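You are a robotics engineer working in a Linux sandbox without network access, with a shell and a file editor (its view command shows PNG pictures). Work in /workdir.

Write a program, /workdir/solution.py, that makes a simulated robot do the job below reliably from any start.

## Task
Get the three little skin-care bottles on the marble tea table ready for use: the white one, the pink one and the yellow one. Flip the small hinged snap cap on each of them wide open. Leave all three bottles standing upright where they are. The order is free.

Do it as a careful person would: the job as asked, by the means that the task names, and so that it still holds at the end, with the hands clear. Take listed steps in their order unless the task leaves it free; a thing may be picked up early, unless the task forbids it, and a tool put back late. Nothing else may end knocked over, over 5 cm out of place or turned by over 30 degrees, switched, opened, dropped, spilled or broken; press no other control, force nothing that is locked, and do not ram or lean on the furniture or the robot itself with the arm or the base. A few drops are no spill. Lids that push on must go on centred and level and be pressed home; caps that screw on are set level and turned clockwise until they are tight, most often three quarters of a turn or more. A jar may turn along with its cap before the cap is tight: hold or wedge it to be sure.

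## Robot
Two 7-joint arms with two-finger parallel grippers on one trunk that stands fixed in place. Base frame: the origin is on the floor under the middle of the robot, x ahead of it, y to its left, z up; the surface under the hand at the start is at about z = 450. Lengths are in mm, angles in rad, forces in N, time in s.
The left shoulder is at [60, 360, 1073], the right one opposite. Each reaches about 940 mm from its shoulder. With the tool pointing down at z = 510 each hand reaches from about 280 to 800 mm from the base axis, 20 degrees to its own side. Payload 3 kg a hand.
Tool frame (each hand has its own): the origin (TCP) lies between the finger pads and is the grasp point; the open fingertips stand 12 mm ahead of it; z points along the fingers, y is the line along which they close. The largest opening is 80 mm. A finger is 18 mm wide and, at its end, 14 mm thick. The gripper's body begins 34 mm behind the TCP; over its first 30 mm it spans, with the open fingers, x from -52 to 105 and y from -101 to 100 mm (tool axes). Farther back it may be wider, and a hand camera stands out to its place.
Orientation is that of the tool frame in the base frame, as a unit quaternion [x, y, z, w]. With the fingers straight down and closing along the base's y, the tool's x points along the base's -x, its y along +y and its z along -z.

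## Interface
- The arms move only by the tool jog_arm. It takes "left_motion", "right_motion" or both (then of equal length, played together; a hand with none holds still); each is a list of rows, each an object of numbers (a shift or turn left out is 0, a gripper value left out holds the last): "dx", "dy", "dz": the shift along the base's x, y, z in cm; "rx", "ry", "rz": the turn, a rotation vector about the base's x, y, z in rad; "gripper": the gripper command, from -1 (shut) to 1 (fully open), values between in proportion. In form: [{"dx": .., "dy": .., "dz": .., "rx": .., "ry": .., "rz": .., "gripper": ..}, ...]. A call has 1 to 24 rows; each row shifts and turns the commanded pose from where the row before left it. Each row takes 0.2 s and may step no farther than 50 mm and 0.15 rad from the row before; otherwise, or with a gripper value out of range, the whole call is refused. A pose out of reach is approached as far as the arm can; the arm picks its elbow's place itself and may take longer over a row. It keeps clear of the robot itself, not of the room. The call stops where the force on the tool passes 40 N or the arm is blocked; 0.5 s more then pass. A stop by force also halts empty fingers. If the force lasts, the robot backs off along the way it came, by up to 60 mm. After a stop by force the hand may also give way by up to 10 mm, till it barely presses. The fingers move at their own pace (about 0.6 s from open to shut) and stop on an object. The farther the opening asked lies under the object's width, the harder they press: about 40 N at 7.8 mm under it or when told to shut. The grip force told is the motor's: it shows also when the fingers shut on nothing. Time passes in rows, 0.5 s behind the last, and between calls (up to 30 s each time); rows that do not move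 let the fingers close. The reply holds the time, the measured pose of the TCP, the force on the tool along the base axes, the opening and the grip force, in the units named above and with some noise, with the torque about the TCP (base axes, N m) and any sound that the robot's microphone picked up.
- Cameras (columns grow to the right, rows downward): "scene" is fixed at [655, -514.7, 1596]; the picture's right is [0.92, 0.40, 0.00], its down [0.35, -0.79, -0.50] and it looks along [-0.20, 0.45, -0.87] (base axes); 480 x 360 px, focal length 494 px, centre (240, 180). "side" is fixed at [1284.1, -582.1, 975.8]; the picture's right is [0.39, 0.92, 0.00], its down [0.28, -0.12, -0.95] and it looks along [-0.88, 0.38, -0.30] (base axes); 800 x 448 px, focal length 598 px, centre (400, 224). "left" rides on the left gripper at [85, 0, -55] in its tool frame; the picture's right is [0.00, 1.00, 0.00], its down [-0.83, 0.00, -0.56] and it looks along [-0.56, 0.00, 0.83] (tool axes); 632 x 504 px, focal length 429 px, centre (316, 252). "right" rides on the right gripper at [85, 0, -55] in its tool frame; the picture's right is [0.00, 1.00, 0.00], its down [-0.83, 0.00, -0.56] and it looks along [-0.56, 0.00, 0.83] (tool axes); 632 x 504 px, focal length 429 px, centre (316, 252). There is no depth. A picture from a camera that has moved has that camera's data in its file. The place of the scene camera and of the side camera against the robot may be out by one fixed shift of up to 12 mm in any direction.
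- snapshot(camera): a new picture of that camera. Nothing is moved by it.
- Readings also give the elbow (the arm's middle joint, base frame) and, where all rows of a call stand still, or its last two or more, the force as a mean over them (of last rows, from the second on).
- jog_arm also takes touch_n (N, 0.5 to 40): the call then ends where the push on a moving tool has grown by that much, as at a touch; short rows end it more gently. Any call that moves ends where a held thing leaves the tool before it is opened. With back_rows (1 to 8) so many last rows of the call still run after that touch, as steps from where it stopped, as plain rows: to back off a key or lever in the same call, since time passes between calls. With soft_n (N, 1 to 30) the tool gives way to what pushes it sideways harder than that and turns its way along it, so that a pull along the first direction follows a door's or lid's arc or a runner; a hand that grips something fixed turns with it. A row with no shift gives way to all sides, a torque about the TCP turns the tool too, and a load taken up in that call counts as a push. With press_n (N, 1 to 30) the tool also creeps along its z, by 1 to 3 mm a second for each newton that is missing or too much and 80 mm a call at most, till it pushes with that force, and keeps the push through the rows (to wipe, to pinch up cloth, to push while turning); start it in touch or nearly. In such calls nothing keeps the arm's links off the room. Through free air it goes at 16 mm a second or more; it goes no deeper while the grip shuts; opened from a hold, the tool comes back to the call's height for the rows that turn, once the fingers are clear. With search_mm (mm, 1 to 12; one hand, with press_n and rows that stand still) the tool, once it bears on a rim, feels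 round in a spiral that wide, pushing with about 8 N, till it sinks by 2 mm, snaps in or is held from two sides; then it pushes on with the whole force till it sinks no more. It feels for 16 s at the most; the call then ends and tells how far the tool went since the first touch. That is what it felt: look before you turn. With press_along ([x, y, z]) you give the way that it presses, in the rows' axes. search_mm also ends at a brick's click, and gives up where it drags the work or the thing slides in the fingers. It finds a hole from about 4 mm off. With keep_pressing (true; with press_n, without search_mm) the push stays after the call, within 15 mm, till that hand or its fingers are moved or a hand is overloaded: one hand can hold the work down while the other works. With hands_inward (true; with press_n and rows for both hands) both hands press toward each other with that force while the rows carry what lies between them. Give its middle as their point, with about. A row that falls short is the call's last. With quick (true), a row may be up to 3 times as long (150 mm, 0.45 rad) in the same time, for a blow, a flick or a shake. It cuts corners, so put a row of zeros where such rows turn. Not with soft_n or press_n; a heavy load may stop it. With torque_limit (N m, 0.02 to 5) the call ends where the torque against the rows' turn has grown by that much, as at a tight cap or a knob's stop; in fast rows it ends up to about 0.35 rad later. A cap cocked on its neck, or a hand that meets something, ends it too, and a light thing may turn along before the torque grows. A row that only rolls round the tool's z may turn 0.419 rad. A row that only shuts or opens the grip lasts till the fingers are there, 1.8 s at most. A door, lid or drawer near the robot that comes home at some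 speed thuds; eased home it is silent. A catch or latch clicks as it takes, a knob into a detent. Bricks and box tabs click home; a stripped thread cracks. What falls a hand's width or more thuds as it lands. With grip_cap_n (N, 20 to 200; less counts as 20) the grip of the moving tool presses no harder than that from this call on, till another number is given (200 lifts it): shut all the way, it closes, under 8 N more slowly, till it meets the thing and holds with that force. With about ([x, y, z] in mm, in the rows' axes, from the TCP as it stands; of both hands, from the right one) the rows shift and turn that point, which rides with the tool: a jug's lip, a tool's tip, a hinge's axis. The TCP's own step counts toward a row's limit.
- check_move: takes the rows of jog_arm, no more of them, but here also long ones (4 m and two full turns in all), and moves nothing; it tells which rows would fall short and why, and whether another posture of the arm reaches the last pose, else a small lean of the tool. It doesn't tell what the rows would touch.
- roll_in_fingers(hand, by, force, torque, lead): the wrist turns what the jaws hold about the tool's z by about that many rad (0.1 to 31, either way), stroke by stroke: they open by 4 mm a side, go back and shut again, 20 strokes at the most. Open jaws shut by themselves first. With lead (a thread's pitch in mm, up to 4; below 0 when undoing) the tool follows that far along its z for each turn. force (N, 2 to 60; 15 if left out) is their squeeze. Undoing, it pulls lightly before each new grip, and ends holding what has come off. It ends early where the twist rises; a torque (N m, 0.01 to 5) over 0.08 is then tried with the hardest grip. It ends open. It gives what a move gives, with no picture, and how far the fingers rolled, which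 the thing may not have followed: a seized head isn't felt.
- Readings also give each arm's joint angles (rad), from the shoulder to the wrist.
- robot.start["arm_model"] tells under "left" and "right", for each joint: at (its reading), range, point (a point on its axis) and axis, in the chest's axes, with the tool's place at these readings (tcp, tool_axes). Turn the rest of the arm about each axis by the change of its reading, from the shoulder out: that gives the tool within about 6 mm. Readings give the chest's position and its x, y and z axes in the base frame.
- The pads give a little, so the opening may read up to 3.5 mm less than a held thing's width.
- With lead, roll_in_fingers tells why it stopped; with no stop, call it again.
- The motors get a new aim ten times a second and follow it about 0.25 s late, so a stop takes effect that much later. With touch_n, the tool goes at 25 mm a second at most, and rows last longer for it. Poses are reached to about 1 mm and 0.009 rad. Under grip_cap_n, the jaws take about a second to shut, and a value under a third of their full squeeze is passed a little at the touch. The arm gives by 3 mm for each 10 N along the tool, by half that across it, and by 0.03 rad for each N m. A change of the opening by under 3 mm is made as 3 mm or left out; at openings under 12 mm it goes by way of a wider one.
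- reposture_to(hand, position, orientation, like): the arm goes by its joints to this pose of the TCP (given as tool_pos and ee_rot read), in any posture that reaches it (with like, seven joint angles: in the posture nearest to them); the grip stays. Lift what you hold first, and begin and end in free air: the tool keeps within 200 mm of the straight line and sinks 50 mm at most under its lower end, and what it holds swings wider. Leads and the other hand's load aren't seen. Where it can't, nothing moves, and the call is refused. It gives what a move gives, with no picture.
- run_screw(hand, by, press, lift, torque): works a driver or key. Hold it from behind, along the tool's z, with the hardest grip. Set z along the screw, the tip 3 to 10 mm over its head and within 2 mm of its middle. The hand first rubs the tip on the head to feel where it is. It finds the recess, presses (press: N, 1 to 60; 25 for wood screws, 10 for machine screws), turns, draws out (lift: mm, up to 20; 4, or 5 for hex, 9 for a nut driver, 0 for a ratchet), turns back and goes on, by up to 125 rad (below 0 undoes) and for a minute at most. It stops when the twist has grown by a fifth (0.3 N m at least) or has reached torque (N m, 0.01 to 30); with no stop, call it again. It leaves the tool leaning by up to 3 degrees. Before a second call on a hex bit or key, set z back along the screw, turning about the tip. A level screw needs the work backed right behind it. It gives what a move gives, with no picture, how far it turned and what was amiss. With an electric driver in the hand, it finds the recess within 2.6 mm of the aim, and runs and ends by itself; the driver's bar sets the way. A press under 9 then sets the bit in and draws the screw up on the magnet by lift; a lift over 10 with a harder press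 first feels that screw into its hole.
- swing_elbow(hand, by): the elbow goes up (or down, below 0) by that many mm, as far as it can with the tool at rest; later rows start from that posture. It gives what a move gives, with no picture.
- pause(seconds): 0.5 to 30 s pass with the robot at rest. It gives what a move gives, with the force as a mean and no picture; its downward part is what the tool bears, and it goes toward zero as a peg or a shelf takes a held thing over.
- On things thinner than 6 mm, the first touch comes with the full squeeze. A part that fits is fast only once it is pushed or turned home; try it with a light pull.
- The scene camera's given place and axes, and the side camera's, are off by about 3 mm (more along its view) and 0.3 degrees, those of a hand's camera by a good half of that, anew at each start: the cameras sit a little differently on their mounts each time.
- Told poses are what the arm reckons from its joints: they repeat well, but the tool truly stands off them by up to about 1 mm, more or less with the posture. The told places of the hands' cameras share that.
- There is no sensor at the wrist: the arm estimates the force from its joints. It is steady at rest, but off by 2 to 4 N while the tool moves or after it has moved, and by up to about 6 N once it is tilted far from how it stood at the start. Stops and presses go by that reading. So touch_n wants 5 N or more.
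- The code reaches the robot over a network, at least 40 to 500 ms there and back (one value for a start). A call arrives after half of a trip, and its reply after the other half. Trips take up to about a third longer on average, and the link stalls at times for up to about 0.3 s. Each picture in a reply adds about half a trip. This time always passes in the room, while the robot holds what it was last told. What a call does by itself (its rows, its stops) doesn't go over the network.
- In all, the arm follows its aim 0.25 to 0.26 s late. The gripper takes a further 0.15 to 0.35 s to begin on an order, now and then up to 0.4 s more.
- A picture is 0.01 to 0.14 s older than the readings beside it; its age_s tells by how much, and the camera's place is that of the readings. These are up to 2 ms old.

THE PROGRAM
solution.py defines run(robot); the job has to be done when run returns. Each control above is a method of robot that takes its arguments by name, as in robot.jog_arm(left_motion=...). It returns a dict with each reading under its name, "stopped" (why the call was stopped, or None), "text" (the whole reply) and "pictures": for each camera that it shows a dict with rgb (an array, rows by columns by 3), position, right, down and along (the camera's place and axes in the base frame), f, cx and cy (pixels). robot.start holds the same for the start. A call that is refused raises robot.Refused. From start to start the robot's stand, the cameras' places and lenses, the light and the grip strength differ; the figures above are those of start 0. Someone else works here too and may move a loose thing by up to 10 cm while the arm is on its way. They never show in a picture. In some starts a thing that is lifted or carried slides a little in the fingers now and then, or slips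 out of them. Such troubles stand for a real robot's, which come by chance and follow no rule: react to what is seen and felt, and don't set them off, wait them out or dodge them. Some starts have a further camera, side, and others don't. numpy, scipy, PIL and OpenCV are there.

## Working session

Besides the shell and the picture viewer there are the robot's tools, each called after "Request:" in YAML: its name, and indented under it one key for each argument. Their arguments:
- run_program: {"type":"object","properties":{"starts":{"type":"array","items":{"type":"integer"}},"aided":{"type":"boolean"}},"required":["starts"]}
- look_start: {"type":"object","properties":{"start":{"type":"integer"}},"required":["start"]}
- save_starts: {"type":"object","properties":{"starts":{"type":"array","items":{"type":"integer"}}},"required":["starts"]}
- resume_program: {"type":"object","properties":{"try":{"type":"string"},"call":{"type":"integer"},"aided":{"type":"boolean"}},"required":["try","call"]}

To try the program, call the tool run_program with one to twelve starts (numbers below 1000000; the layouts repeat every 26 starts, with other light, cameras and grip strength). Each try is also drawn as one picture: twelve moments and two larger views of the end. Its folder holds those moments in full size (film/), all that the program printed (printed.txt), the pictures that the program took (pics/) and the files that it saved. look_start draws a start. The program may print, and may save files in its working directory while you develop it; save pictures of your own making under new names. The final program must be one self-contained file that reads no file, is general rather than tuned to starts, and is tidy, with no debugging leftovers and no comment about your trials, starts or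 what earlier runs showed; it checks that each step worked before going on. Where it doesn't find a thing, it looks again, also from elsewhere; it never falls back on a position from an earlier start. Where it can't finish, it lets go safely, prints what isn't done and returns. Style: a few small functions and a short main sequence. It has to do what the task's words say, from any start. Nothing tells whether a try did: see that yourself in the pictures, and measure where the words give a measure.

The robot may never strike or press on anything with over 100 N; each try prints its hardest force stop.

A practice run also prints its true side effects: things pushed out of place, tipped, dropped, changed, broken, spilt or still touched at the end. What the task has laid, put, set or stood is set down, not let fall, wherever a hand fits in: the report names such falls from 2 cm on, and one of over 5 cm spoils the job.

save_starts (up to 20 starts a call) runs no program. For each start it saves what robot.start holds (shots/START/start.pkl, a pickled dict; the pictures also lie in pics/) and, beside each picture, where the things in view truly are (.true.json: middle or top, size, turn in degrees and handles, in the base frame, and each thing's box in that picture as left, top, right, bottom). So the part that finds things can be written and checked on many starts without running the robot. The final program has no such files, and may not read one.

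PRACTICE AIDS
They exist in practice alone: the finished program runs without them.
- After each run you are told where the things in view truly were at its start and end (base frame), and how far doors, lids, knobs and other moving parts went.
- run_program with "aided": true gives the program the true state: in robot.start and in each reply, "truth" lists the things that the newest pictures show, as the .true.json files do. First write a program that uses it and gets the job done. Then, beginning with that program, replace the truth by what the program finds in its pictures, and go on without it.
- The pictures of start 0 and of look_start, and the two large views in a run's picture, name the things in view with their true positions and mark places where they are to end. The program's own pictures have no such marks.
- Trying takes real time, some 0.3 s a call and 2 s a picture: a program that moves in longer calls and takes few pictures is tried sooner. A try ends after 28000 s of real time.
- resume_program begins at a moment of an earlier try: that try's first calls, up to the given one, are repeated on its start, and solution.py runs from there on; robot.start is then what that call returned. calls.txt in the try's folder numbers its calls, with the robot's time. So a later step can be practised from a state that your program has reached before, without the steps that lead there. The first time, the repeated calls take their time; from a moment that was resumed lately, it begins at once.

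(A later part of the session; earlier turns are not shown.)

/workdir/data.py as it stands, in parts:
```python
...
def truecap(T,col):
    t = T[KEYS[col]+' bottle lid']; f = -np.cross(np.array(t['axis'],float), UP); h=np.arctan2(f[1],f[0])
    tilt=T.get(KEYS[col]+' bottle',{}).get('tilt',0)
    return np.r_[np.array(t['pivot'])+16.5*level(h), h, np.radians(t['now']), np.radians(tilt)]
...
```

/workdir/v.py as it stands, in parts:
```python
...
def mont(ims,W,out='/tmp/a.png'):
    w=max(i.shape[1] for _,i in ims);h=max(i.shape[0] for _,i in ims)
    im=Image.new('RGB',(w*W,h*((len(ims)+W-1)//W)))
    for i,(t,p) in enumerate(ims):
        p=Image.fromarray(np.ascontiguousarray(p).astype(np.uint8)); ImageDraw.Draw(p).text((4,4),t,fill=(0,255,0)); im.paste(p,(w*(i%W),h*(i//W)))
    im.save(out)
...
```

View /tmp/a.png

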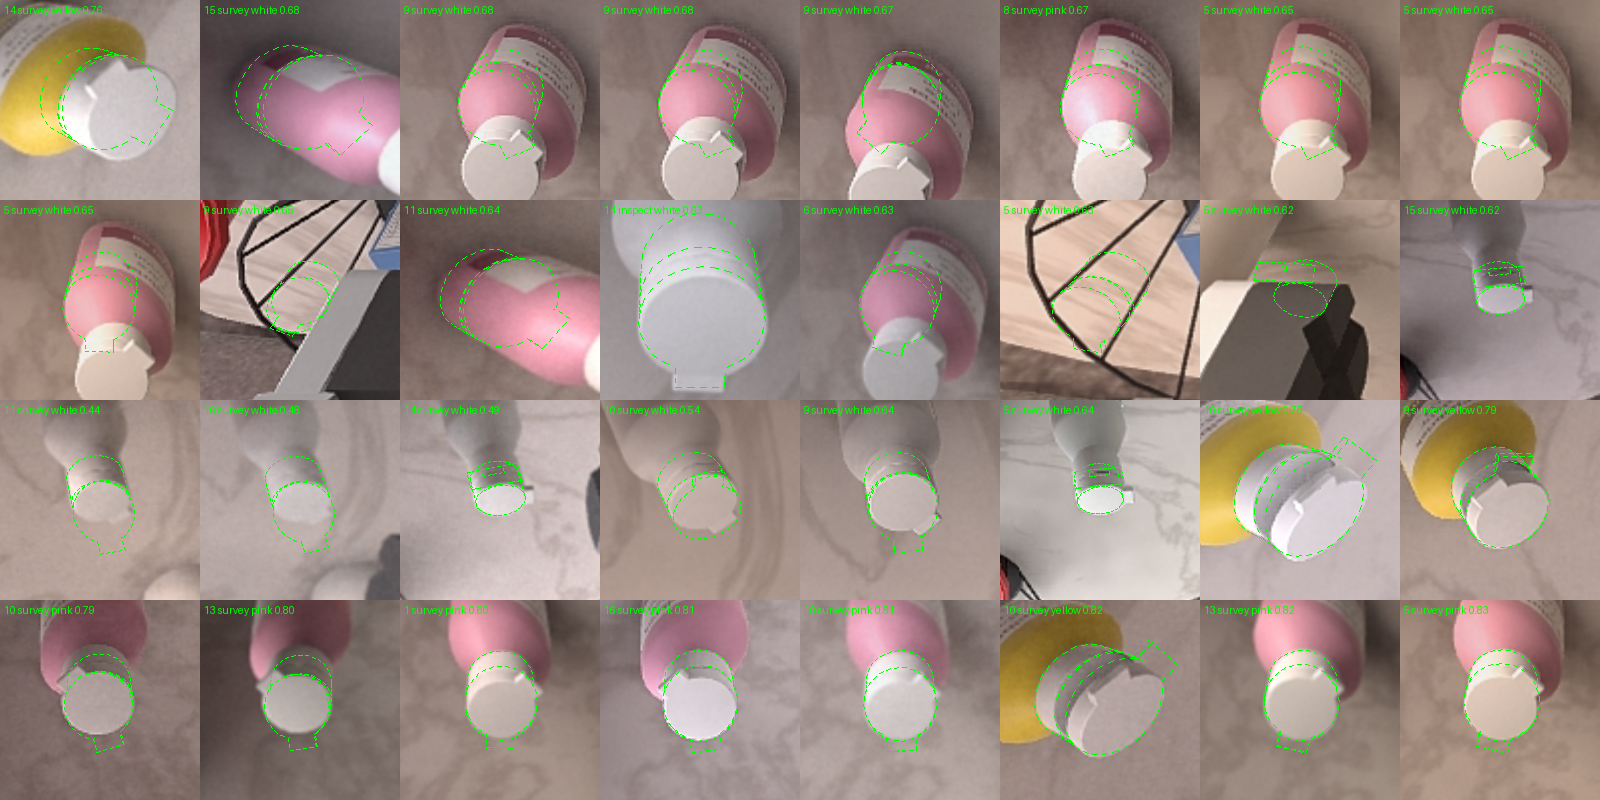

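```bash
cd /workdir && ls && cat motion.py && cat vision.py
```

```text
aided1.py
aided2.py
aided3.py
aided4.py
aided5.py
aided6.py
common1.py
data.py
kin.py
lib0.py
lib1.py
m.py
mont.py
motion.py
pics
runs
shots
sim2d.py
solution.py
start0
summ.py
t1.py
t2.py
t3.py
t4.py
truthlib.py
v.py
vision.py
import numpy as np
from scipy.spatial.transform import Rotation

UP = np.array([0.0, 0.0, 1.0])
CAMERA_AT = np.array([85.0, 0.0, -55.0])
CAMERA_ALONG = np.array([-0.56, 0.0, 0.83])
TRAVEL_Z = 880
def level(a): return np.array([np.cos(a), np.sin(a), 0.0])
def turn(v): return Rotation.from_rotvec(v).as_matrix()
def rotvec(m): return Rotation.from_matrix(m).as_rotvec()
def row(d=(0,0,0), w=(0,0,0), opening=None):
    r = dict(zip(('dx','dy','dz','rx','ry','rz'), map(float, [*np.divide(d,10), *w])))
    return r if opening is None else dict(r, gripper=opening/40-1)
def down_frame(x): return np.stack([x, np.cross(-UP, x), -UP], 1)
def between(a, b): return b[0]-a[0], rotvec(b[1] @ a[1].T)
def raised(pose, by): return pose[0]+UP*by, pose[1]

class Trouble(Exception): pass

class Arm:
    def __init__(self, robot, name):
        self.robot, self.name = robot, name
        self.inward = 1 if name == 'right' else -1
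        self.shoulder = np.add(robot.start['chest position'], robot.start['arm_model'][name]['point'][0])
        self.note(robot.start); self.aim = self.pose
    def note(self, reply):
        self.reply = reply
        read = lambda key: np.array(reply[f'{self.name}_{key}'], float)
        self.pose = read('tool_pos'), Rotation.from_quat(read('ee_rot')).as_matrix()
        self.width, self.squeeze, self.joints = float(read('grip_width')), float(read('gripper_force')), read('joint angles')
        self.stopped = reply['stopped']
    def jog(self, rows, **options):
        for i in range(0, len(rows), 24):
            self.note(self.robot.jog_arm(**{self.name+'_motion': rows[i:i+24]}, **options))
            if self.stopped:
                self.aim = self.pose
                raise Trouble(self.stopped)
    def follow(self, poses, step=45, opening=None, **options):
        rows = []
        for pose in poses:
            d, w = between(self.aim, pose)
            n = int(max(np.linalg.norm(d)/step, np.linalg.norm(w)/0.14)) + 1
            rows += [row(d/n, w/n, opening)]*n
            self.aim = pose
        self.jog(rows, **options)
    def move(self, pose, **options):
        self.follow([pose], **options)
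        for _ in range(2):
            d, w = between(self.pose, pose)
            if np.linalg.norm(d) < 1.8 and np.linalg.norm(w) < 0.02: return
            self.aim = self.pose; self.follow([pose])
        d, w = between(self.pose, pose)
        if np.linalg.norm(d) > 4 or np.linalg.norm(w) > 0.05:
            self.aim = self.pose
            raise Trouble(f'fell short {d.round(1)} {w.round(2)} {self.joints}')
    def reaches(self, poses):
        rows = [row(*between(a, b)) for a, b in zip([self.aim]+poses, poses)]
        return 'short' not in self.robot.check_move(**{self.name+'_motion': rows})['text']
    def travel(self, place):
        """Go to a place at travel height, fingers down, camera on the shoulder's side."""
        if self.pose[0][2] < TRAVEL_Z - 60:
            self.move(raised(self.aim, TRAVEL_Z - 50 - self.aim[0][2]), opening=80)
        out = place - self.shoulder; bearing = np.arctan2(out[1], out[0]); R = down_frame(-level(bearing))
        like = [self.inward*bearing, 0.4, 0, 2.1, 0, 0.6, 0]
        self.note(self.robot.reposture_to(hand=self.name, position=list(map(float, place)), orientation=Rotation.from_matrix(R).as_quat().tolist(), like=like))
        self.aim = self.pose
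        if self.stopped: raise Trouble(self.stopped)
    def station(self, azimuth, radius):
        self.travel(np.r_[(self.shoulder + radius*level(self.inward*np.radians(azimuth)))[:2], TRAVEL_Z])
    def park(self): self.station(-25, 420)
    def grip(self, opening): self.jog([row(opening=opening), row()])
    def look(self):
        r = self.robot.snapshot(camera=self.name); self.truth = r.get('truth')
        return r['pictures'][self.name]

def view(target, R, dist): return target - R @ (CAMERA_AT + dist*CAMERA_ALONG), R

LIFT_PATH = [(46,4),(33.5,4),(30.5,12),(25.5,21),(18.5,29),(9,35)]
PUSH_PATH = [(30,17),(23,17),(16,24),(8,29)] + [(r*np.cos(np.radians(t)), r*np.sin(np.radians(t))) for t, r in ((90,30),(105,30),(120,29),(135,28),(143,28),(149,28))]
class Plan:
    def __init__(self, cap, arm, lean, roll):
        self.hinge, self.front = cap[:3], level(cap[3])
        self.axis = np.cross(UP, self.front)
        side = np.sign(self.axis @ (arm.shoulder - self.hinge))
        self.R = turn(self.axis*np.radians(lean)) @ turn(-side*self.front*np.radians(roll)) @ down_frame(side*self.axis)
        self.across = self.R[:,1]*np.sign(self.R[:,1] @ self.front)
        self.pinch = self.at(19.5, 8, 0, 2.5)
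        self.hover = raised(self.pinch, 55)
        self.lift = [self.at(*p, 26, 12) for p in LIFT_PATH]
        self.push = [self.at(*p, -14, 12) for p in PUSH_PATH]
    def at(self, ahead, up, across, along):
        return self.hinge + ahead*self.front + up*UP - across*self.across - along*self.R[:,2], self.R
    def pried(self, angle):
        swing = turn(-self.axis*np.radians(angle))
        return self.hinge + swing @ (self.pinch[0]-self.hinge), swing @ self.R
    def key_poses(self):
        return [raised(self.hover, 60), self.pinch, self.pried(24), self.hover, self.lift[0], self.lift[-1], raised(self.push[0], 50), self.push[0], self.push[-1]]
import cv2
import numpy as np
UP = np.array([0.0, 0.0, 1.0])
def level(a): return np.stack([np.cos(a), np.sin(a), np.zeros_like(a)], -1)

CAP_RADIUS, LID_HEIGHT, COLLAR_HEIGHT = 15.8, 10.0, 18.5
HINGE = np.array([-16.5, 0.0, 0.0])
TAB_TIP, TAB_HALF, TAB_UNDER = 20.6, 6.4, 6.1

def prism_edges(corners, low, high, sharp):
    """Edges of an upright prism: rows of start, end and the normals of the two faces that meet there."""
    edges = []
    sides = np.cross(np.roll(corners, -1, 0) - corners, UP)
    for i, (a, b) in enumerate(zip(corners, np.roll(corners, -1, 0))):
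        edges += [(a + UP*high, b + UP*high, sides[i], UP, 1), (a + UP*low, b + UP*low, sides[i], -UP, 1)]
        heights = np.linspace(low, high, int((high - low)/4) + 2)
        edges += [(a + UP*p, a + UP*q, sides[i-1], sides[i], sharp[i]) for p, q in zip(heights, heights[1:])]
    return [np.array(part) for part in zip(*edges)]

def make_model(R=CAP_RADIUS, LH=LID_HEIGHT, CH=COLLAR_HEIGHT, TT=TAB_TIP, TH=TAB_HALF, TU=TAB_UNDER, RC=CAP_RADIUS):
    ring = level(np.arange(28)*2*np.pi/28)
    lid = prism_edges(ring*R, 0, LH, [0]*28)
    keep = ~((lid[0][:,2] == LH) & (lid[0][:,0]+lid[1][:,0] > 2*np.sqrt(R*R-TH*TH)) & (lid[1][:,2] == LH))
    root = np.sqrt(R*R-TH*TH); mid=(root+TT)/2
    outline = np.array([[root,-TH,0],[mid,-TH,0],[TT,-TH,0],[TT,-TH/2,0],[TT,0,0],[TT,TH/2,0],[TT,TH,0],[mid,TH,0],[root,TH,0]])
    tab = prism_edges(outline, TU, LH, [1,0,1,0,0,0,1,0,1])
    kt = np.linalg.norm(tab[0]-tab[1],axis=1) < 10
    return [np.concatenate([a[keep], b[kt]]) for a, b in zip(lid, tab)], prism_edges(ring*RC, -CH, 0, [0]*28)
LID, COLLAR = make_model()

def spin(angles, axis):
    from scipy.spatial.transform import Rotation
    return Rotation.from_rotvec(np.outer(angles, axis)).as_matrix()

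def edge_field(rgb):
    shade = cv2.GaussianBlur(np.log(rgb + 20), (0,0), 1.0)
    slope = cv2.Sobel(shade, -1, 1, 0) + 1j*cv2.Sobel(shade, -1, 0, 1)
    energy = (abs(slope)**2).sum(2)
    field = (slope**2).sum(2) / (np.sqrt(energy*cv2.GaussianBlur(energy, (0,0), 3)) + FLOOR*np.median(energy[energy>0]))
    return np.dstack([field.real, field.imag]).astype(np.float32)

class View:
    def __init__(self, picture):
        self.rgb = np.asarray(picture['rgb'], np.float32)
        self.eye = np.array(picture['position'], float)
        axes = np.array([picture['right'], picture['down'], picture['along']], float)
        self.matrix = np.array([[picture['f'],0,picture['cx']-0.5],[0,picture['f'],picture['cy']-0.5],[0,0,1]]) @ axes
        self.field = edge_field(self.rgb); self.blurred = {}
    def pixels(self, points):
        p = (points - self.eye) @ self.matrix.T
        return (p[...,0] + 1j*p[...,1]) / np.maximum(p[...,2], 1)
    def support(self, a, b, blur):
        """How well the picture shows an edge from pixel a to pixel b, per unit length."""
        if blur not in self.blurred: self.blurred[blur] = cv2.GaussianBlur(self.field, (0,0), blur)*np.hypot(1, blur/1.5)
        mid = ((a+b)/2).astype(np.complex64)
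        f = cv2.remap(self.blurred[blur], mid.real.copy(), mid.imag.copy(), cv2.INTER_LINEAR)
        d = (b-a)**2; d /= abs(d) + 1e-9
        return -(f[...,0]*d.real + f[...,1]*d.imag)
FLOOR=4

def cap_edges(caps, eye, model=None):
    """caps: rows of x, y, z (top of collar), heading, lid angle, tilt"""
    lid, collar = model or (LID, COLLAR)
    heading = spin(caps[:,3], UP)
    hinge = caps[:,:3] + heading @ HINGE
    out = []
    R_lid = heading @ spin(caps[:,4]+caps[:,5], [0,-1,0]); R_col = heading @ spin(caps[:,5], [0,-1,0])
    for (a, b, n1, n2, sharp), R in ((lid, R_lid), (collar, R_col)):
        local = np.einsum('hji,hj->hi', R, eye - hinge) + HINGE
        f1 = local @ n1.T > (a*n1).sum(1); f2 = local @ n2.T > (a*n2).sum(1)
        seen = np.where(sharp, f1 | f2, f1 != f2)
        A = hinge[:,None] + (a-HINGE) @ R.transpose(0,2,1); B = hinge[:,None] + (b-HINGE) @ R.transpose(0,2,1)
        p = ((A+B)/2 - hinge[:,None]) @ R_lid + HINGE; e = (np.einsum('hji,hj->hi', R_lid, eye - hinge) + HINGE)[:,None]
        for z in (0.5, LID_HEIGHT/2, LID_HEIGHT):
            t = (z - p[...,2]) / (e[...,2] - p[...,2] + 1e-9)
            seen &= ~((t > 1e-3) & (np.linalg.norm(p[...,:2] + t[...,None]*(e-p)[...,:2], axis=-1) < CAP_RADIUS - 0.4))
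        out.append((A, B, seen))
    return [np.concatenate(x, 1) for x in zip(*out)]

def match(caps, views, blur, model=None):
    total = length = 0
    for view in views:
        A, B, seen = cap_edges(caps, view.eye, model)
        a, b = view.pixels(A), view.pixels(B)
        w = seen*abs(b-a)
        total = total + (w*view.support(a, b, blur)).sum(1)/w.sum(1)
    return total/len(views)

def fit(views, seeds, spread, blurs=(5,4,3,2,1.5,1,1), rng=np.random.default_rng(0), model=None):
    caps = seeds
    for i, blur in enumerate(blurs):
        caps[:,4] = caps[:,4].clip(0, np.radians(150))
        scores = match(caps, views, blur, model)
        order = np.argsort(-scores)[:20]; best = caps[order]
        caps = np.repeat(best, 15, 0); caps += rng.normal(size=caps.shape)*spread*0.7**i; caps[::15] = best
    return best[0], scores[order[0]]


def discs(view, z, count=6):
    """Middles of the best cap-sized pale discs on the level plane at height z."""
    x, y = np.meshgrid(*(view.eye[i] + np.arange(-560, 560, 0.8) for i in (0, 1)))
    plane = np.dstack([x, y, np.full_like(x, z)])
    at = view.pixels(plane).astype(np.complex64)
    top = cv2.remap(view.rgb, at.real.copy(), at.imag.copy(), cv2.INTER_LINEAR)
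    field = edge_field(top)
    offset = 0.8*(np.arange(-24, 25) + 1j*np.arange(-24, 25)[:,None])
    ring = np.exp(-(abs(offset) - CAP_RADIUS)**2/1.5); ring = ring/ring.sum()*np.exp(2j*np.angle(offset))
    score = cv2.filter2D(field[...,0], -1, ring.real) + cv2.filter2D(field[...,1], -1, ring.imag)
    pale = (top.min(2) > 0.65*top.max(2)) & (top.max(2) > 0.6*np.median(view.rgb))
    score *= cv2.blur(pale.astype(np.float32), (21,21)) > 0.9
    score[score < cv2.dilate(score, np.ones((25,25)))] = 0
    best = np.argsort(-score.ravel())[:count]
    return plane.reshape(-1,3)[best][score.ravel()[best] > 0.35]

def tint(view, cap):
    def colours(points):
        at = view.pixels(points[None]).astype(np.complex64)
        return np.log(cv2.remap(view.rgb, at.real.copy(), at.imag.copy(), cv2.INTER_LINEAR, borderMode=cv2.BORDER_REPLICATE)[0] + 5)
    ring = level(np.arange(24)*np.pi/12)
    white = np.median(colours(cap[:3] + 9*ring + UP*LID_HEIGHT*(cap[4] < 1)), 0)
    body = colours(np.concatenate([cap[:3] + 17*ring - UP*d for d in (40, 55, 70, 85)])) - white
    red, green, blue = body.T
    shares = {'yellow': np.mean((green-blue > 0.35) & (abs(red-green-0.15) < 0.2)),
              'pink': np.mean((abs(green-blue) < 0.15) & (abs(red-green-0.38) < 0.2)),
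              'white': np.mean((abs(green-blue) < 0.15) & (abs(red-green) < 0.15))}
    return next((c for c, least in (('yellow',0.2),('pink',0.2),('white',0.85)) if shares[c] > least), None), shares

RNG=np.random.default_rng(0)
def spot(views):
    found=[]
    for p in discs(views[0], 595):
        ray=(p-views[0].eye)/(p-views[0].eye)[2]; n=1500
        place=p+ray*RNG.uniform(-25,25,(n,1))+RNG.normal(size=(n,3))*.7+UP*RNG.choice([-LID_HEIGHT,0,COLLAR_HEIGHT],(n,1),p=[.5,.3,.2])
        seeds=np.c_[place,RNG.uniform(0,2*np.pi,n),RNG.uniform(-2.6,2.6,n),np.zeros(n)]
        cap,score=fit(views,seeds,np.array([1.2,1.2,1.2,.4,.1,0]),blurs=(2,1.5,1.5,1,1,1))
        found.append((score,*tint(views[0],cap),cap))
    return sorted(found,key=lambda f:-f[0])
```

```bash
cd /workdir && cat aided3.py && cat truthlib.py && cat data.py && cat t4.py && cat v.py
```

```text
import pickle
KEYS = {'yellow':'baby oil','pink':'face lotion','white':'hand gel'}
TRUTH = {}; LOG=[]; NOTES=[]
RNG=np.random.default_rng()
def learn(t, tag=None):
    for x in t or []:
        k=x['name']
        if k in ('mandarin','snack tub'): continue
        if k in TRUTH and 'lid' not in k and np.linalg.norm(np.subtract(TRUTH[k]['centre'],x['centre']))>15: print('MOVED',k,TRUTH[k]['centre'],x['centre'],TRUTH[k].get('yaw'),x.get('yaw'),tag)
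        TRUTH[k]=x
def shot(arm, tag):
    pic = arm.look(); learn(arm.truth, tag)
    LOG.append((tag, arm.name, pic, dict(TRUTH), arm.pose, arm.width, [x['name'] for x in arm.truth or []])); return pic
def state(arm,col):
    learn(arm.reply.get('truth'))
    return round(TRUTH[KEYS[col]+' bottle lid']['now']), TRUTH.get(KEYS[col]+' bottle',{}).get('tilt',0)
def truecap(col):
    t = TRUTH[KEYS[col]+' bottle lid']; ax=np.array(t['axis'],float); f = -np.cross(ax, UP)
    return np.r_[t['pivot'], np.arctan2(f[1],f[0]), np.radians(t['now'])]
def do(arm, col, err):
    cap=truecap(col); centre=cap[:3]+16.5*level(cap[3])+10*UP
    arm.travel(np.r_[centre[:2], TRAVEL_Z-40]); R=arm.aim[1]
    for k,a in enumerate((0.6,-0.6)):
        arm.move(view(centre+np.r_[RNG.normal(size=2)*8,0], turn(UP*a)@R, 210),opening=80); shot(arm,col+' inspect%d'%k)
    for lean,roll in ((14,0),(14,15),(14,25),(8,25),(2,25)):
        cap=truecap(col); out=cap[:3]-arm.shoulder; out[2]=0; out*=10/np.linalg.norm(out)
        if arm.reaches(Plan(cap+np.r_[out,0,0],arm,lean,roll).key_poses()): break
    else: print(col,'unreachable'); return
    plan=lambda: Plan(truecap(col)+err,arm,lean,roll)
    msg='%s %s l%d r%d err%s'%(col,arm.name[0],lean,roll,err[:3].round(1))
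    def look(tag):
        P=plan(); arm.move(raised(P.hover,50),opening=80); shot(arm,col+' high '+tag); P=plan(); arm.move(P.hover); shot(arm,col+' hover '+tag); return plan()
    press = lambda n: dict(press_n=float(n), press_along=[0,0,-1])
    try:
        P=look('shut')
        arm.move(P.pinch,step=12,opening=60,touch_n=12); arm.grip(0); G=arm.squeeze
        N=NFUN(G); msg+=' w%.1f G%.0f N%.0f'%(arm.width,G,N)
        hinge=P.R.T@(P.hinge-P.pinch[0]); hz=lambda:(arm.pose[0]+arm.pose[1]@hinge)[2]
        z0=hz(); arm.jog([row()]*8,keep_pressing=True,**press(N)); z1=hz(); shot(arm,col+' held0'); msg+=' dz%.1f'%(z1-z0)
        for k in range(3):
            arm.jog([row(w=-P.axis*np.radians(1))]*8,about=list(arm.pose[1]@hinge),keep_pressing=True,**press(N))
            lid,tilt=state(arm,col); msg+=' [%d/%d %.1f]'%(lid,tilt,hz()-z1); shot(arm,col+' held%d'%(k+1))
            if tilt>6 or hz()-z1<-6: break
        if tilt>6:
            arm.jog([row(w=P.axis*np.radians(1))]*(8*k+8),about=list(arm.pose[1]@hinge),keep_pressing=True,**press(N)); msg+=' BACK%s'%(state(arm,col),)
        arm.jog([row()]*6,**press(3)); arm.grip(60); arm.aim=arm.pose; msg+=' open%d/%d'%state(arm,col)
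        arm.move(raised(arm.aim,35)); P=look('ajar')
        if state(arm,col)[0]>9:
            arm.move(raised(P.lift[0],50),opening=52); arm.move(P.lift[0],step=12,touch_n=12)
            msg+=' L'
            for part in (P.lift[1:3],P.lift[3:]): arm.follow(part,step=4); msg+=' %d/%d'%state(arm,col)
            arm.follow([(arm.aim[0]+6*P.front+6*UP,P.R),(arm.aim[0]+6*P.front+30*UP,P.R)],step=10); P=look('up'); msg+=' =%d'%state(arm,col)[0]
        if state(arm,col)[0]>50:
            arm.move(raised(P.push[0],50),opening=0); arm.move(P.push[0],step=12,touch_n=12); msg+=' P'
            for part in (P.push[1:3],P.push[3:5],P.push[5:8],P.push[8:]): arm.follow(part,step=4); msg+=' %d/%d'%state(arm,col)
            arm.follow([(arm.aim[0]+8*P.front+12*UP,P.R),(arm.aim[0]+8*P.front+45*UP,P.R)],step=10); P=look('open')
    except Trouble as e: msg+=' TROUBLE %s'%e; arm.grip(80); arm.aim=arm.pose
    print(msg,'END %d/%d'%state(arm,col))
def run(robot):
    learn(robot.start['truth'])
    arms=[Arm(robot,'right'),Arm(robot,'left')]
    try:
        for a in arms: a.park()
        for a,n in zip(arms,(4,2)):
            for st in ((45,400),(10,540),(10,400),(45,560))[:n]: a.station(*st); shot(a,'survey')
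            a.park()
        for col in KEYS:
            arm=min(arms,key=lambda a:abs(np.linalg.norm((truecap(col)[:3]-a.shoulder)[:2])-600))
            do(arm,col,np.r_[RNG.normal(size=3)*1.0,RNG.normal()*0.04,0]); arm.park()
    finally:
        pickle.dump(LOG,open('log.pkl','wb'))
NFUN=lambda G: np.clip(0.5*G+2,14,22)
import pickle
KEYS = {'yellow':'baby oil','pink':'face lotion','white':'hand gel'}
TRUTH = {}; LOG=[]; NOTES=[]
RNG=np.random.default_rng()
def learn(t, tag=None):
    for x in t or []:
        k=x['name']
        if k in ('mandarin','snack tub'): continue
        if k in TRUTH and 'lid' not in k and np.linalg.norm(np.subtract(TRUTH[k]['centre'],x['centre']))>15: print('MOVED',k,TRUTH[k]['centre'],x['centre'],TRUTH[k].get('yaw'),x.get('yaw'),tag)
        TRUTH[k]=x
def shot(arm, tag):
    pic = arm.look(); learn(arm.truth, tag)
    LOG.append((tag, arm.name, pic, dict(TRUTH), arm.pose, arm.width, [x['name'] for x in arm.truth or []])); return pic
def state(arm,col):
    learn(arm.reply.get('truth'))
    return round(TRUTH[KEYS[col]+' bottle lid']['now']), TRUTH.get(KEYS[col]+' bottle',{}).get('tilt',0)
def truecap(col):
    t = TRUTH[KEYS[col]+' bottle lid']; ax=np.array(t['axis'],float); f = -np.cross(ax, UP)
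    return np.r_[t['pivot'], np.arctan2(f[1],f[0]), np.radians(t['now'])]
import pickle,glob,numpy as np,cv2
from vision import *
KEYS = {'yellow':'baby oil','pink':'face lotion','white':'hand gel'}
def truecap(T,col):
    t = T[KEYS[col]+' bottle lid']; f = -np.cross(np.array(t['axis'],float), UP); h=np.arctan2(f[1],f[0])
    tilt=T.get(KEYS[col]+' bottle',{}).get('tilt',0)
    return np.r_[np.array(t['pivot'])+16.5*level(h), h, np.radians(t['now']), np.radians(tilt)]
def logs(pat='01[2-9]_*'):
    for f in sorted(glob.glob(f'runs/{pat}/log.pkl')): yield f.split('/')[1], pickle.load(open(f,'rb'))
def draw(view,cap,half=110,zoom=2,col=(0,255,0),model=None):
    A,B,seen=cap_edges(cap[None],view.eye,model); a,b=view.pixels(A)[0],view.pixels(B)[0]; c=view.pixels(cap[:3])
    M=np.array([[zoom,0,(half-c.real)*zoom],[0,zoom,(half-c.imag)*zoom]]); im=cv2.warpAffine(view.rgb,M,(2*half*zoom,)*2).astype(np.uint8)
    P=lambda z:(int(round((z.real-c.real+half)*zoom)),int(round((z.imag-c.imag+half)*zoom)))
    for p,q,s in zip(a,b,seen[0]):
        if s: cv2.line(im,P(p),P(p+(q-p)*0.5),col,1)
    return im
def err(cap,t):
    d=cap-t; f=level(t[3]); return np.r_[d[:3]@f,d[:3]@np.cross(UP,f),d[2],np.degrees((d[3]+np.pi)%(2*np.pi)-np.pi),np.degrees(d[4]),np.degrees(d[5])]
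from data import *; from v import mont; import time,sys
from multiprocessing import Pool
np.set_printoptions(precision=1,suppress=True,linewidth=150); cv2.setNumThreads(1)
def one(f):
    run=f.split('/')[1]; L=pickle.load(open(f,'rb')); R=[]; TT={}
    for e in L[::-1]: TT.update(e[3])
    for k,(tag,arm,pic,T,*_) in enumerate(L):
        if tag=='survey': vs=[View(pic)]; kind='survey'
        elif 'inspect0' in tag: vs=[View(pic),View(L[k+1][2])]; kind='inspect'
        else: continue
        v=vs[0]; truth={c:truecap({**TT,**T},c) for c in KEYS if KEYS[c]+' bottle lid' in TT}; hit=set()
        for s,colour,sh,c in spot(vs):
            who=[k for k,t in truth.items() if abs(v.pixels(t[:3])-v.pixels(c[:3]))<8]; who=who[0] if who else None
            if who in hit and who: continue
            hit.add(who); R.append((run,kind if kind=='survey' or who in (None,tag.split()[0]) else 'other',who,colour,s,sh,err(c,truth[who]) if who else c,draw(v,c,half=50,zoom=2)))
        for c,t in truth.items():
            px=v.pixels(t[:3]+10*UP)
            if c not in hit and 15<px.real<617 and 15<px.imag<490 and not (px.imag>365 and abs(px.real-316)>145): print('missed',run,tag,k,c,np.round(px),round(t[4],1))
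    return R
R=sum(Pool(2).map(one,sorted(glob.glob('runs/%s/log.pkl'%sys.argv[1]))),[])
q=lambda a:np.percentile(a,[0,5,50,95,100]).round(2).tolist()
for kind in ('survey','inspect'):
  for who in list(KEYS)+[None]:
    r=[x for x in R if x[2]==who and x[1]==kind and (who or x[3])]
    if not r: continue
    print(kind,who,len(r),'wrong colour',sum(x[3]!=who for x in r),'fit',q([x[4] for x in r]),'share',q([x[5][who] for x in r]) if who else [round(max([x[4] for x in r if x[3]==c]+[0]),2) for c in KEYS])
    if who: print('   err',[q([x[6][i] for x in r])[::2] for i in range(5)])
bad=sorted([x for x in R if x[2] is None and x[3]],key=lambda x:-x[4])[:16]; weak=sorted([x for x in R if x[2] and x[1]!='other'],key=lambda x:x[4]-(x[2]!=x[3])-(abs(x[6][3])>20))[:16]
mont([('%s %s %s %.2f'%(x[0][9:],x[1],x[3],x[4]),x[7]) for x in bad+weak],8)
import sys,pickle,numpy as np
from PIL import Image,ImageDraw
def mont(ims,W,out='/tmp/a.png'):
    w=max(i.shape[1] for _,i in ims);h=max(i.shape[0] for _,i in ims)
    im=Image.new('RGB',(w*W,h*((len(ims)+W-1)//W)))
    for i,(t,p) in enumerate(ims):
        p=Image.fromarray(np.ascontiguousarray(p).astype(np.uint8)); ImageDraw.Draw(p).text((4,4),t,fill=(0,255,0)); im.paste(p,(w*(i%W),h*(i//W)))
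    im.save(out)
if __name__=='__main__':
    crop=eval(sys.argv[1]); W=int(sys.argv[2]); ims=[]
    for spec in sys.argv[3:]:
        run,tag=spec.split(':')
        for e in pickle.load(open(f'runs/{run}/log.pkl','rb')):
            if tag in e[0]: ims.append((run+' '+e[0],np.asarray(e[2]['rgb'])[crop]))
    mont(ims,W)
```

View /workdir/start0/pics/000_scene.png

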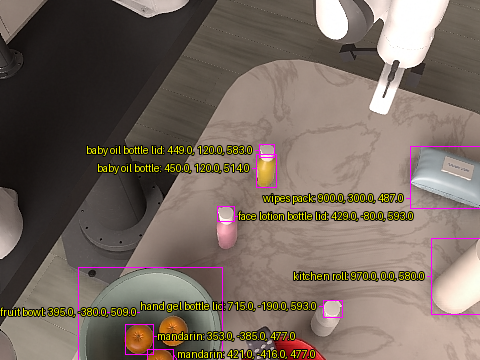

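```bash
cd /workdir && ls runs && cat aided6.py && python v.py "np.s_[:,:]" 3 $(ls runs | grep 014_ | head -1):survey
```

```text
002_start1
004_start1
005_start1
006_start1
007_start1
008_start1
009_start1
010_start1
011_start1
011_start2
011_start3
011_start4
012_start1
012_start5
013_start5
013_start6
013_start7
013_start8
014_start1
014_start5
014_start7
014_start9
015_start9
016_start10
016_start11
016_start12
016_start13
016_start14
016_start15
016_start16
016_start9
def do(arm, col, n):
    cap=truecap(col); centre=cap[:3]+16.5*level(cap[3])+10*UP
    arm.travel(np.r_[centre[:2], TRAVEL_Z-40]); R=arm.aim[1]
    for k,a in enumerate((0.6,-0.6)):
        arm.move(view(centre+np.r_[RNG.normal(size=2)*8,0], turn(UP*a)@R, 210),opening=80); shot(arm,col+' inspect%d'%k)
    press = lambda n: dict(press_n=float(n), press_along=[0,0,-1])
    for i in range(n):
      try:
        lean,N,sb,speed=RNG.uniform(10,20),RNG.uniform(8,18),RNG.uniform(2.5,8.5),int(RNG.choice([1,2]))
        def plan():
            P=Plan(truecap(col),arm,lean,roll); P.pinch=P.at(19.5,8,0,12-(sb+19*np.sin(np.radians(lean))-2)); return P
        for roll in (0,8,16,24,32):
            P=plan()
            if arm.reaches([P.hover,(P.pinch[0]+P.front*8,P.R),P.pried(24)]): break
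        if i==0: arm.move(raised(P.hover,50),opening=80); shot(arm,col+' high shut')
        arm.move(P.hover,opening=80); shot(arm,col+' hover shut'); P=plan(); c0=truecap(col)
        arm.move(P.pinch,step=12,opening=60); arm.grip(0); G=arm.squeeze; w=arm.width
        real=12-(P.hinge+0.5*P.front+10*UP-arm.pose[0])@arm.pose[1][:,2]
        hinge=P.R.T@(P.hinge-P.pinch[0]); hz=lambda:(arm.pose[0]+arm.pose[1]@hinge)[2]
        arm.jog([row()]*8,keep_pressing=True,**press(N)); z1=hz(); done=0; seq=[]
        for k in range(6):
            arm.jog([row(w=-P.axis*np.radians(speed))]*(4//speed),about=list(arm.pose[1]@hinge),keep_pressing=True,**press(N)); done+=4
            lid,tilt=state(arm,col); seq.append((lid,tilt,round(hz()-z1,1),round(arm.reply[arm.name+'_contact_force'][2])))
            if (i==0 and k%2) or (tilt>3): shot(arm,col+' held%d'%done)
            if tilt>7 or hz()-z1<-8: break
        if tilt>4:
            arm.jog([row(w=P.axis*np.radians(1))]*int(tilt),about=list(arm.pose[1]@hinge),keep_pressing=True,**press(N)); shot(arm,col+' heldback')
        back=state(arm,col)
        arm.jog([row()]*6,**press(3)); arm.grip(60); arm.aim=arm.pose
        arm.move(raised(arm.aim,40)); lid,_=state(arm,col)
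        NOTES.append(dict(col=col,arm=arm.name,lean=lean,roll=roll,N=N,sb=real,speed=speed,G=G,w=w,seq=seq,back=back,lid=lid,shift=np.linalg.norm(truecap(col)[:3]-c0[:3])))
        if i<2: P=plan(); arm.move(P.hover,opening=80); shot(arm,col+' hover ajar')
        if lid>0 and i<n-1:
            Q=Plan(truecap(col),arm,0,roll); arc=[Q.at(39.8*np.cos(t)-8,39.8*np.sin(t),0,12) for t in np.radians(np.linspace(lid+24,20,6))]
            arm.move(raised(arc[0],20),opening=0); arm.follow(arc,step=4); arm.move(Q.at(21,19,0,12),step=8)
            arm.jog([row()]*10,**press(22)); arm.jog([row()]*6,**press(3)); arm.aim=arm.pose; arm.move(raised(arm.aim,40))
            if state(arm,col)[0]>0: print(col,'NOTSHUT'); break
      except Trouble as e: print(col,'TROUBLE',str(e)[:60]); arm.grip(80); arm.move(raised(arm.aim,50)); break
def run(robot):
    learn(robot.start['truth'])
    arms=[Arm(robot,'right'),Arm(robot,'left')]
    try:
        for a in arms: a.park()
        for st in ((45,400),(10,540),(10,400)): arms[0].station(*st); shot(arms[0],'survey')
        for col in ('yellow','white'): do(arms[0],col,5)
        arms[0].park(); arms[1].station(45,400); shot(arms[1],'survey'); do(arms[1],'pink',4); arms[1].park()
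    finally:
        pickle.dump(LOG,open('log.pkl','wb')); pickle.dump(NOTES,open('notes.pkl','wb'))
```

View /tmp/a.png

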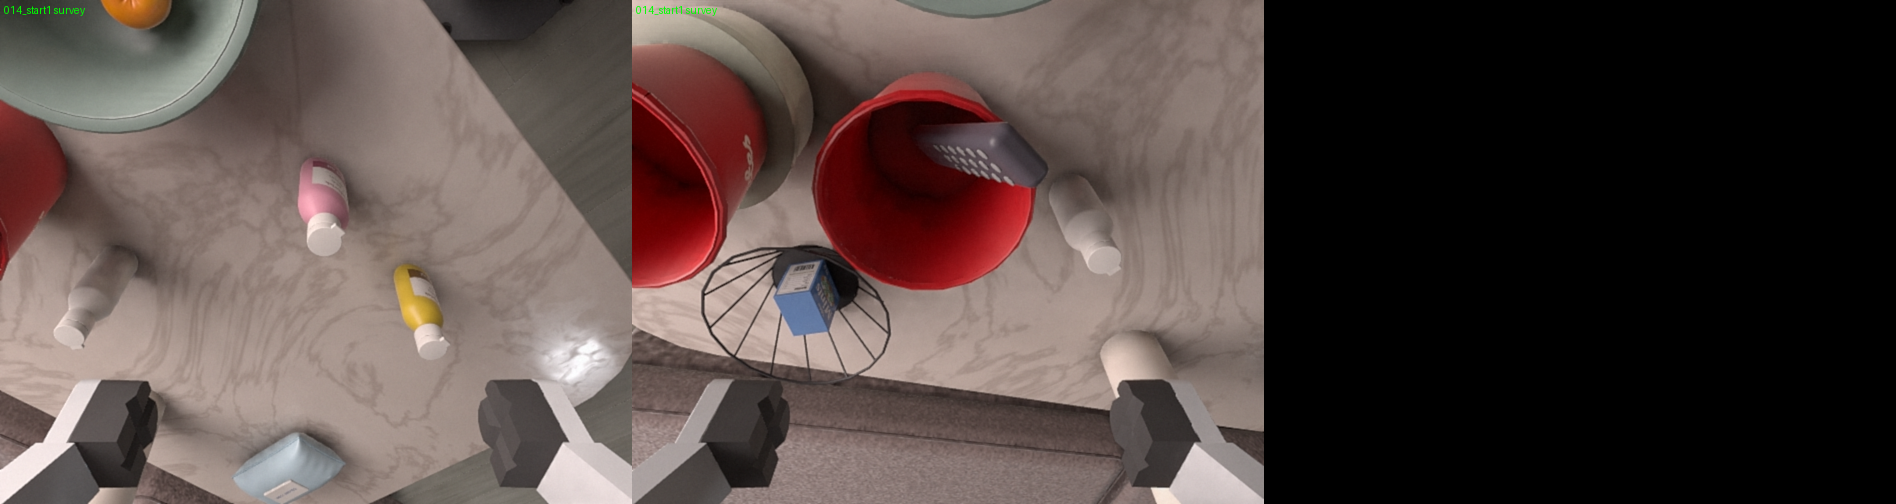

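```bash
cd /workdir && python - <<'E'
import pickle,numpy as np
from v import mont
from data import *
ims=[]
L=pickle.load(open('runs/016_start11/log.pkl','rb'))
for e in L:
    if 'held' in e[0] or 'hover' in e[0]:
        c=truecap(e[3],e[0].split()[0]); ims.append((e[0]+' lid %d tilt %d'%tuple(np.degrees(c[4:6])),np.asarray(e[2]['rgb'])[100:504,116:516]))
print(len(ims))
mont(ims[:20],5)
E
cat t1.py; grep -E "baby oil|lotion|hand gel" -A12 shots/0/*scene*.true.json 2>/dev/null | head -5; ls shots/0 shots/0/pics
```

```text
26
from data import *; from v import mont; import time
rng=np.random.default_rng(1); ims=[]; np.set_printoptions(precision=1,suppress=True,linewidth=150)
for run,L in logs('012_*'):
    for tag,arm,pic,T,*_ in L:
        if 'hover' not in tag: continue
        col=tag.split()[0]; t=truecap(T,col); v=View(pic); t0=time.time()
        seeds=t+np.r_[rng.normal(size=3)*1.5,0,0,0]+rng.normal(size=(1200,6))*[2,2,2,.06,0,0]; seeds[:,4]=rng.uniform(-.2,2.7,1200); seeds[:,5]=0
        c,s=fit([v],seeds,np.array([1.5,1.5,1.5,.06,.08,0]))
        print(run,tag,err(c,t),round(s,2),round(time.time()-t0,1)); ims.append((run[4:]+' '+tag,draw(v,c,zoom=1,half=130)))
mont(ims,6)
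shots/0:
pics
start.pkl

shots/0/pics:
000_left.json
000_left.png
000_left.true.json
000_right.json
000_right.png
000_right.true.json
000_scene.json
000_scene.png
000_scene.true.json
000_side.json
000_side.png
000_side.true.json
```

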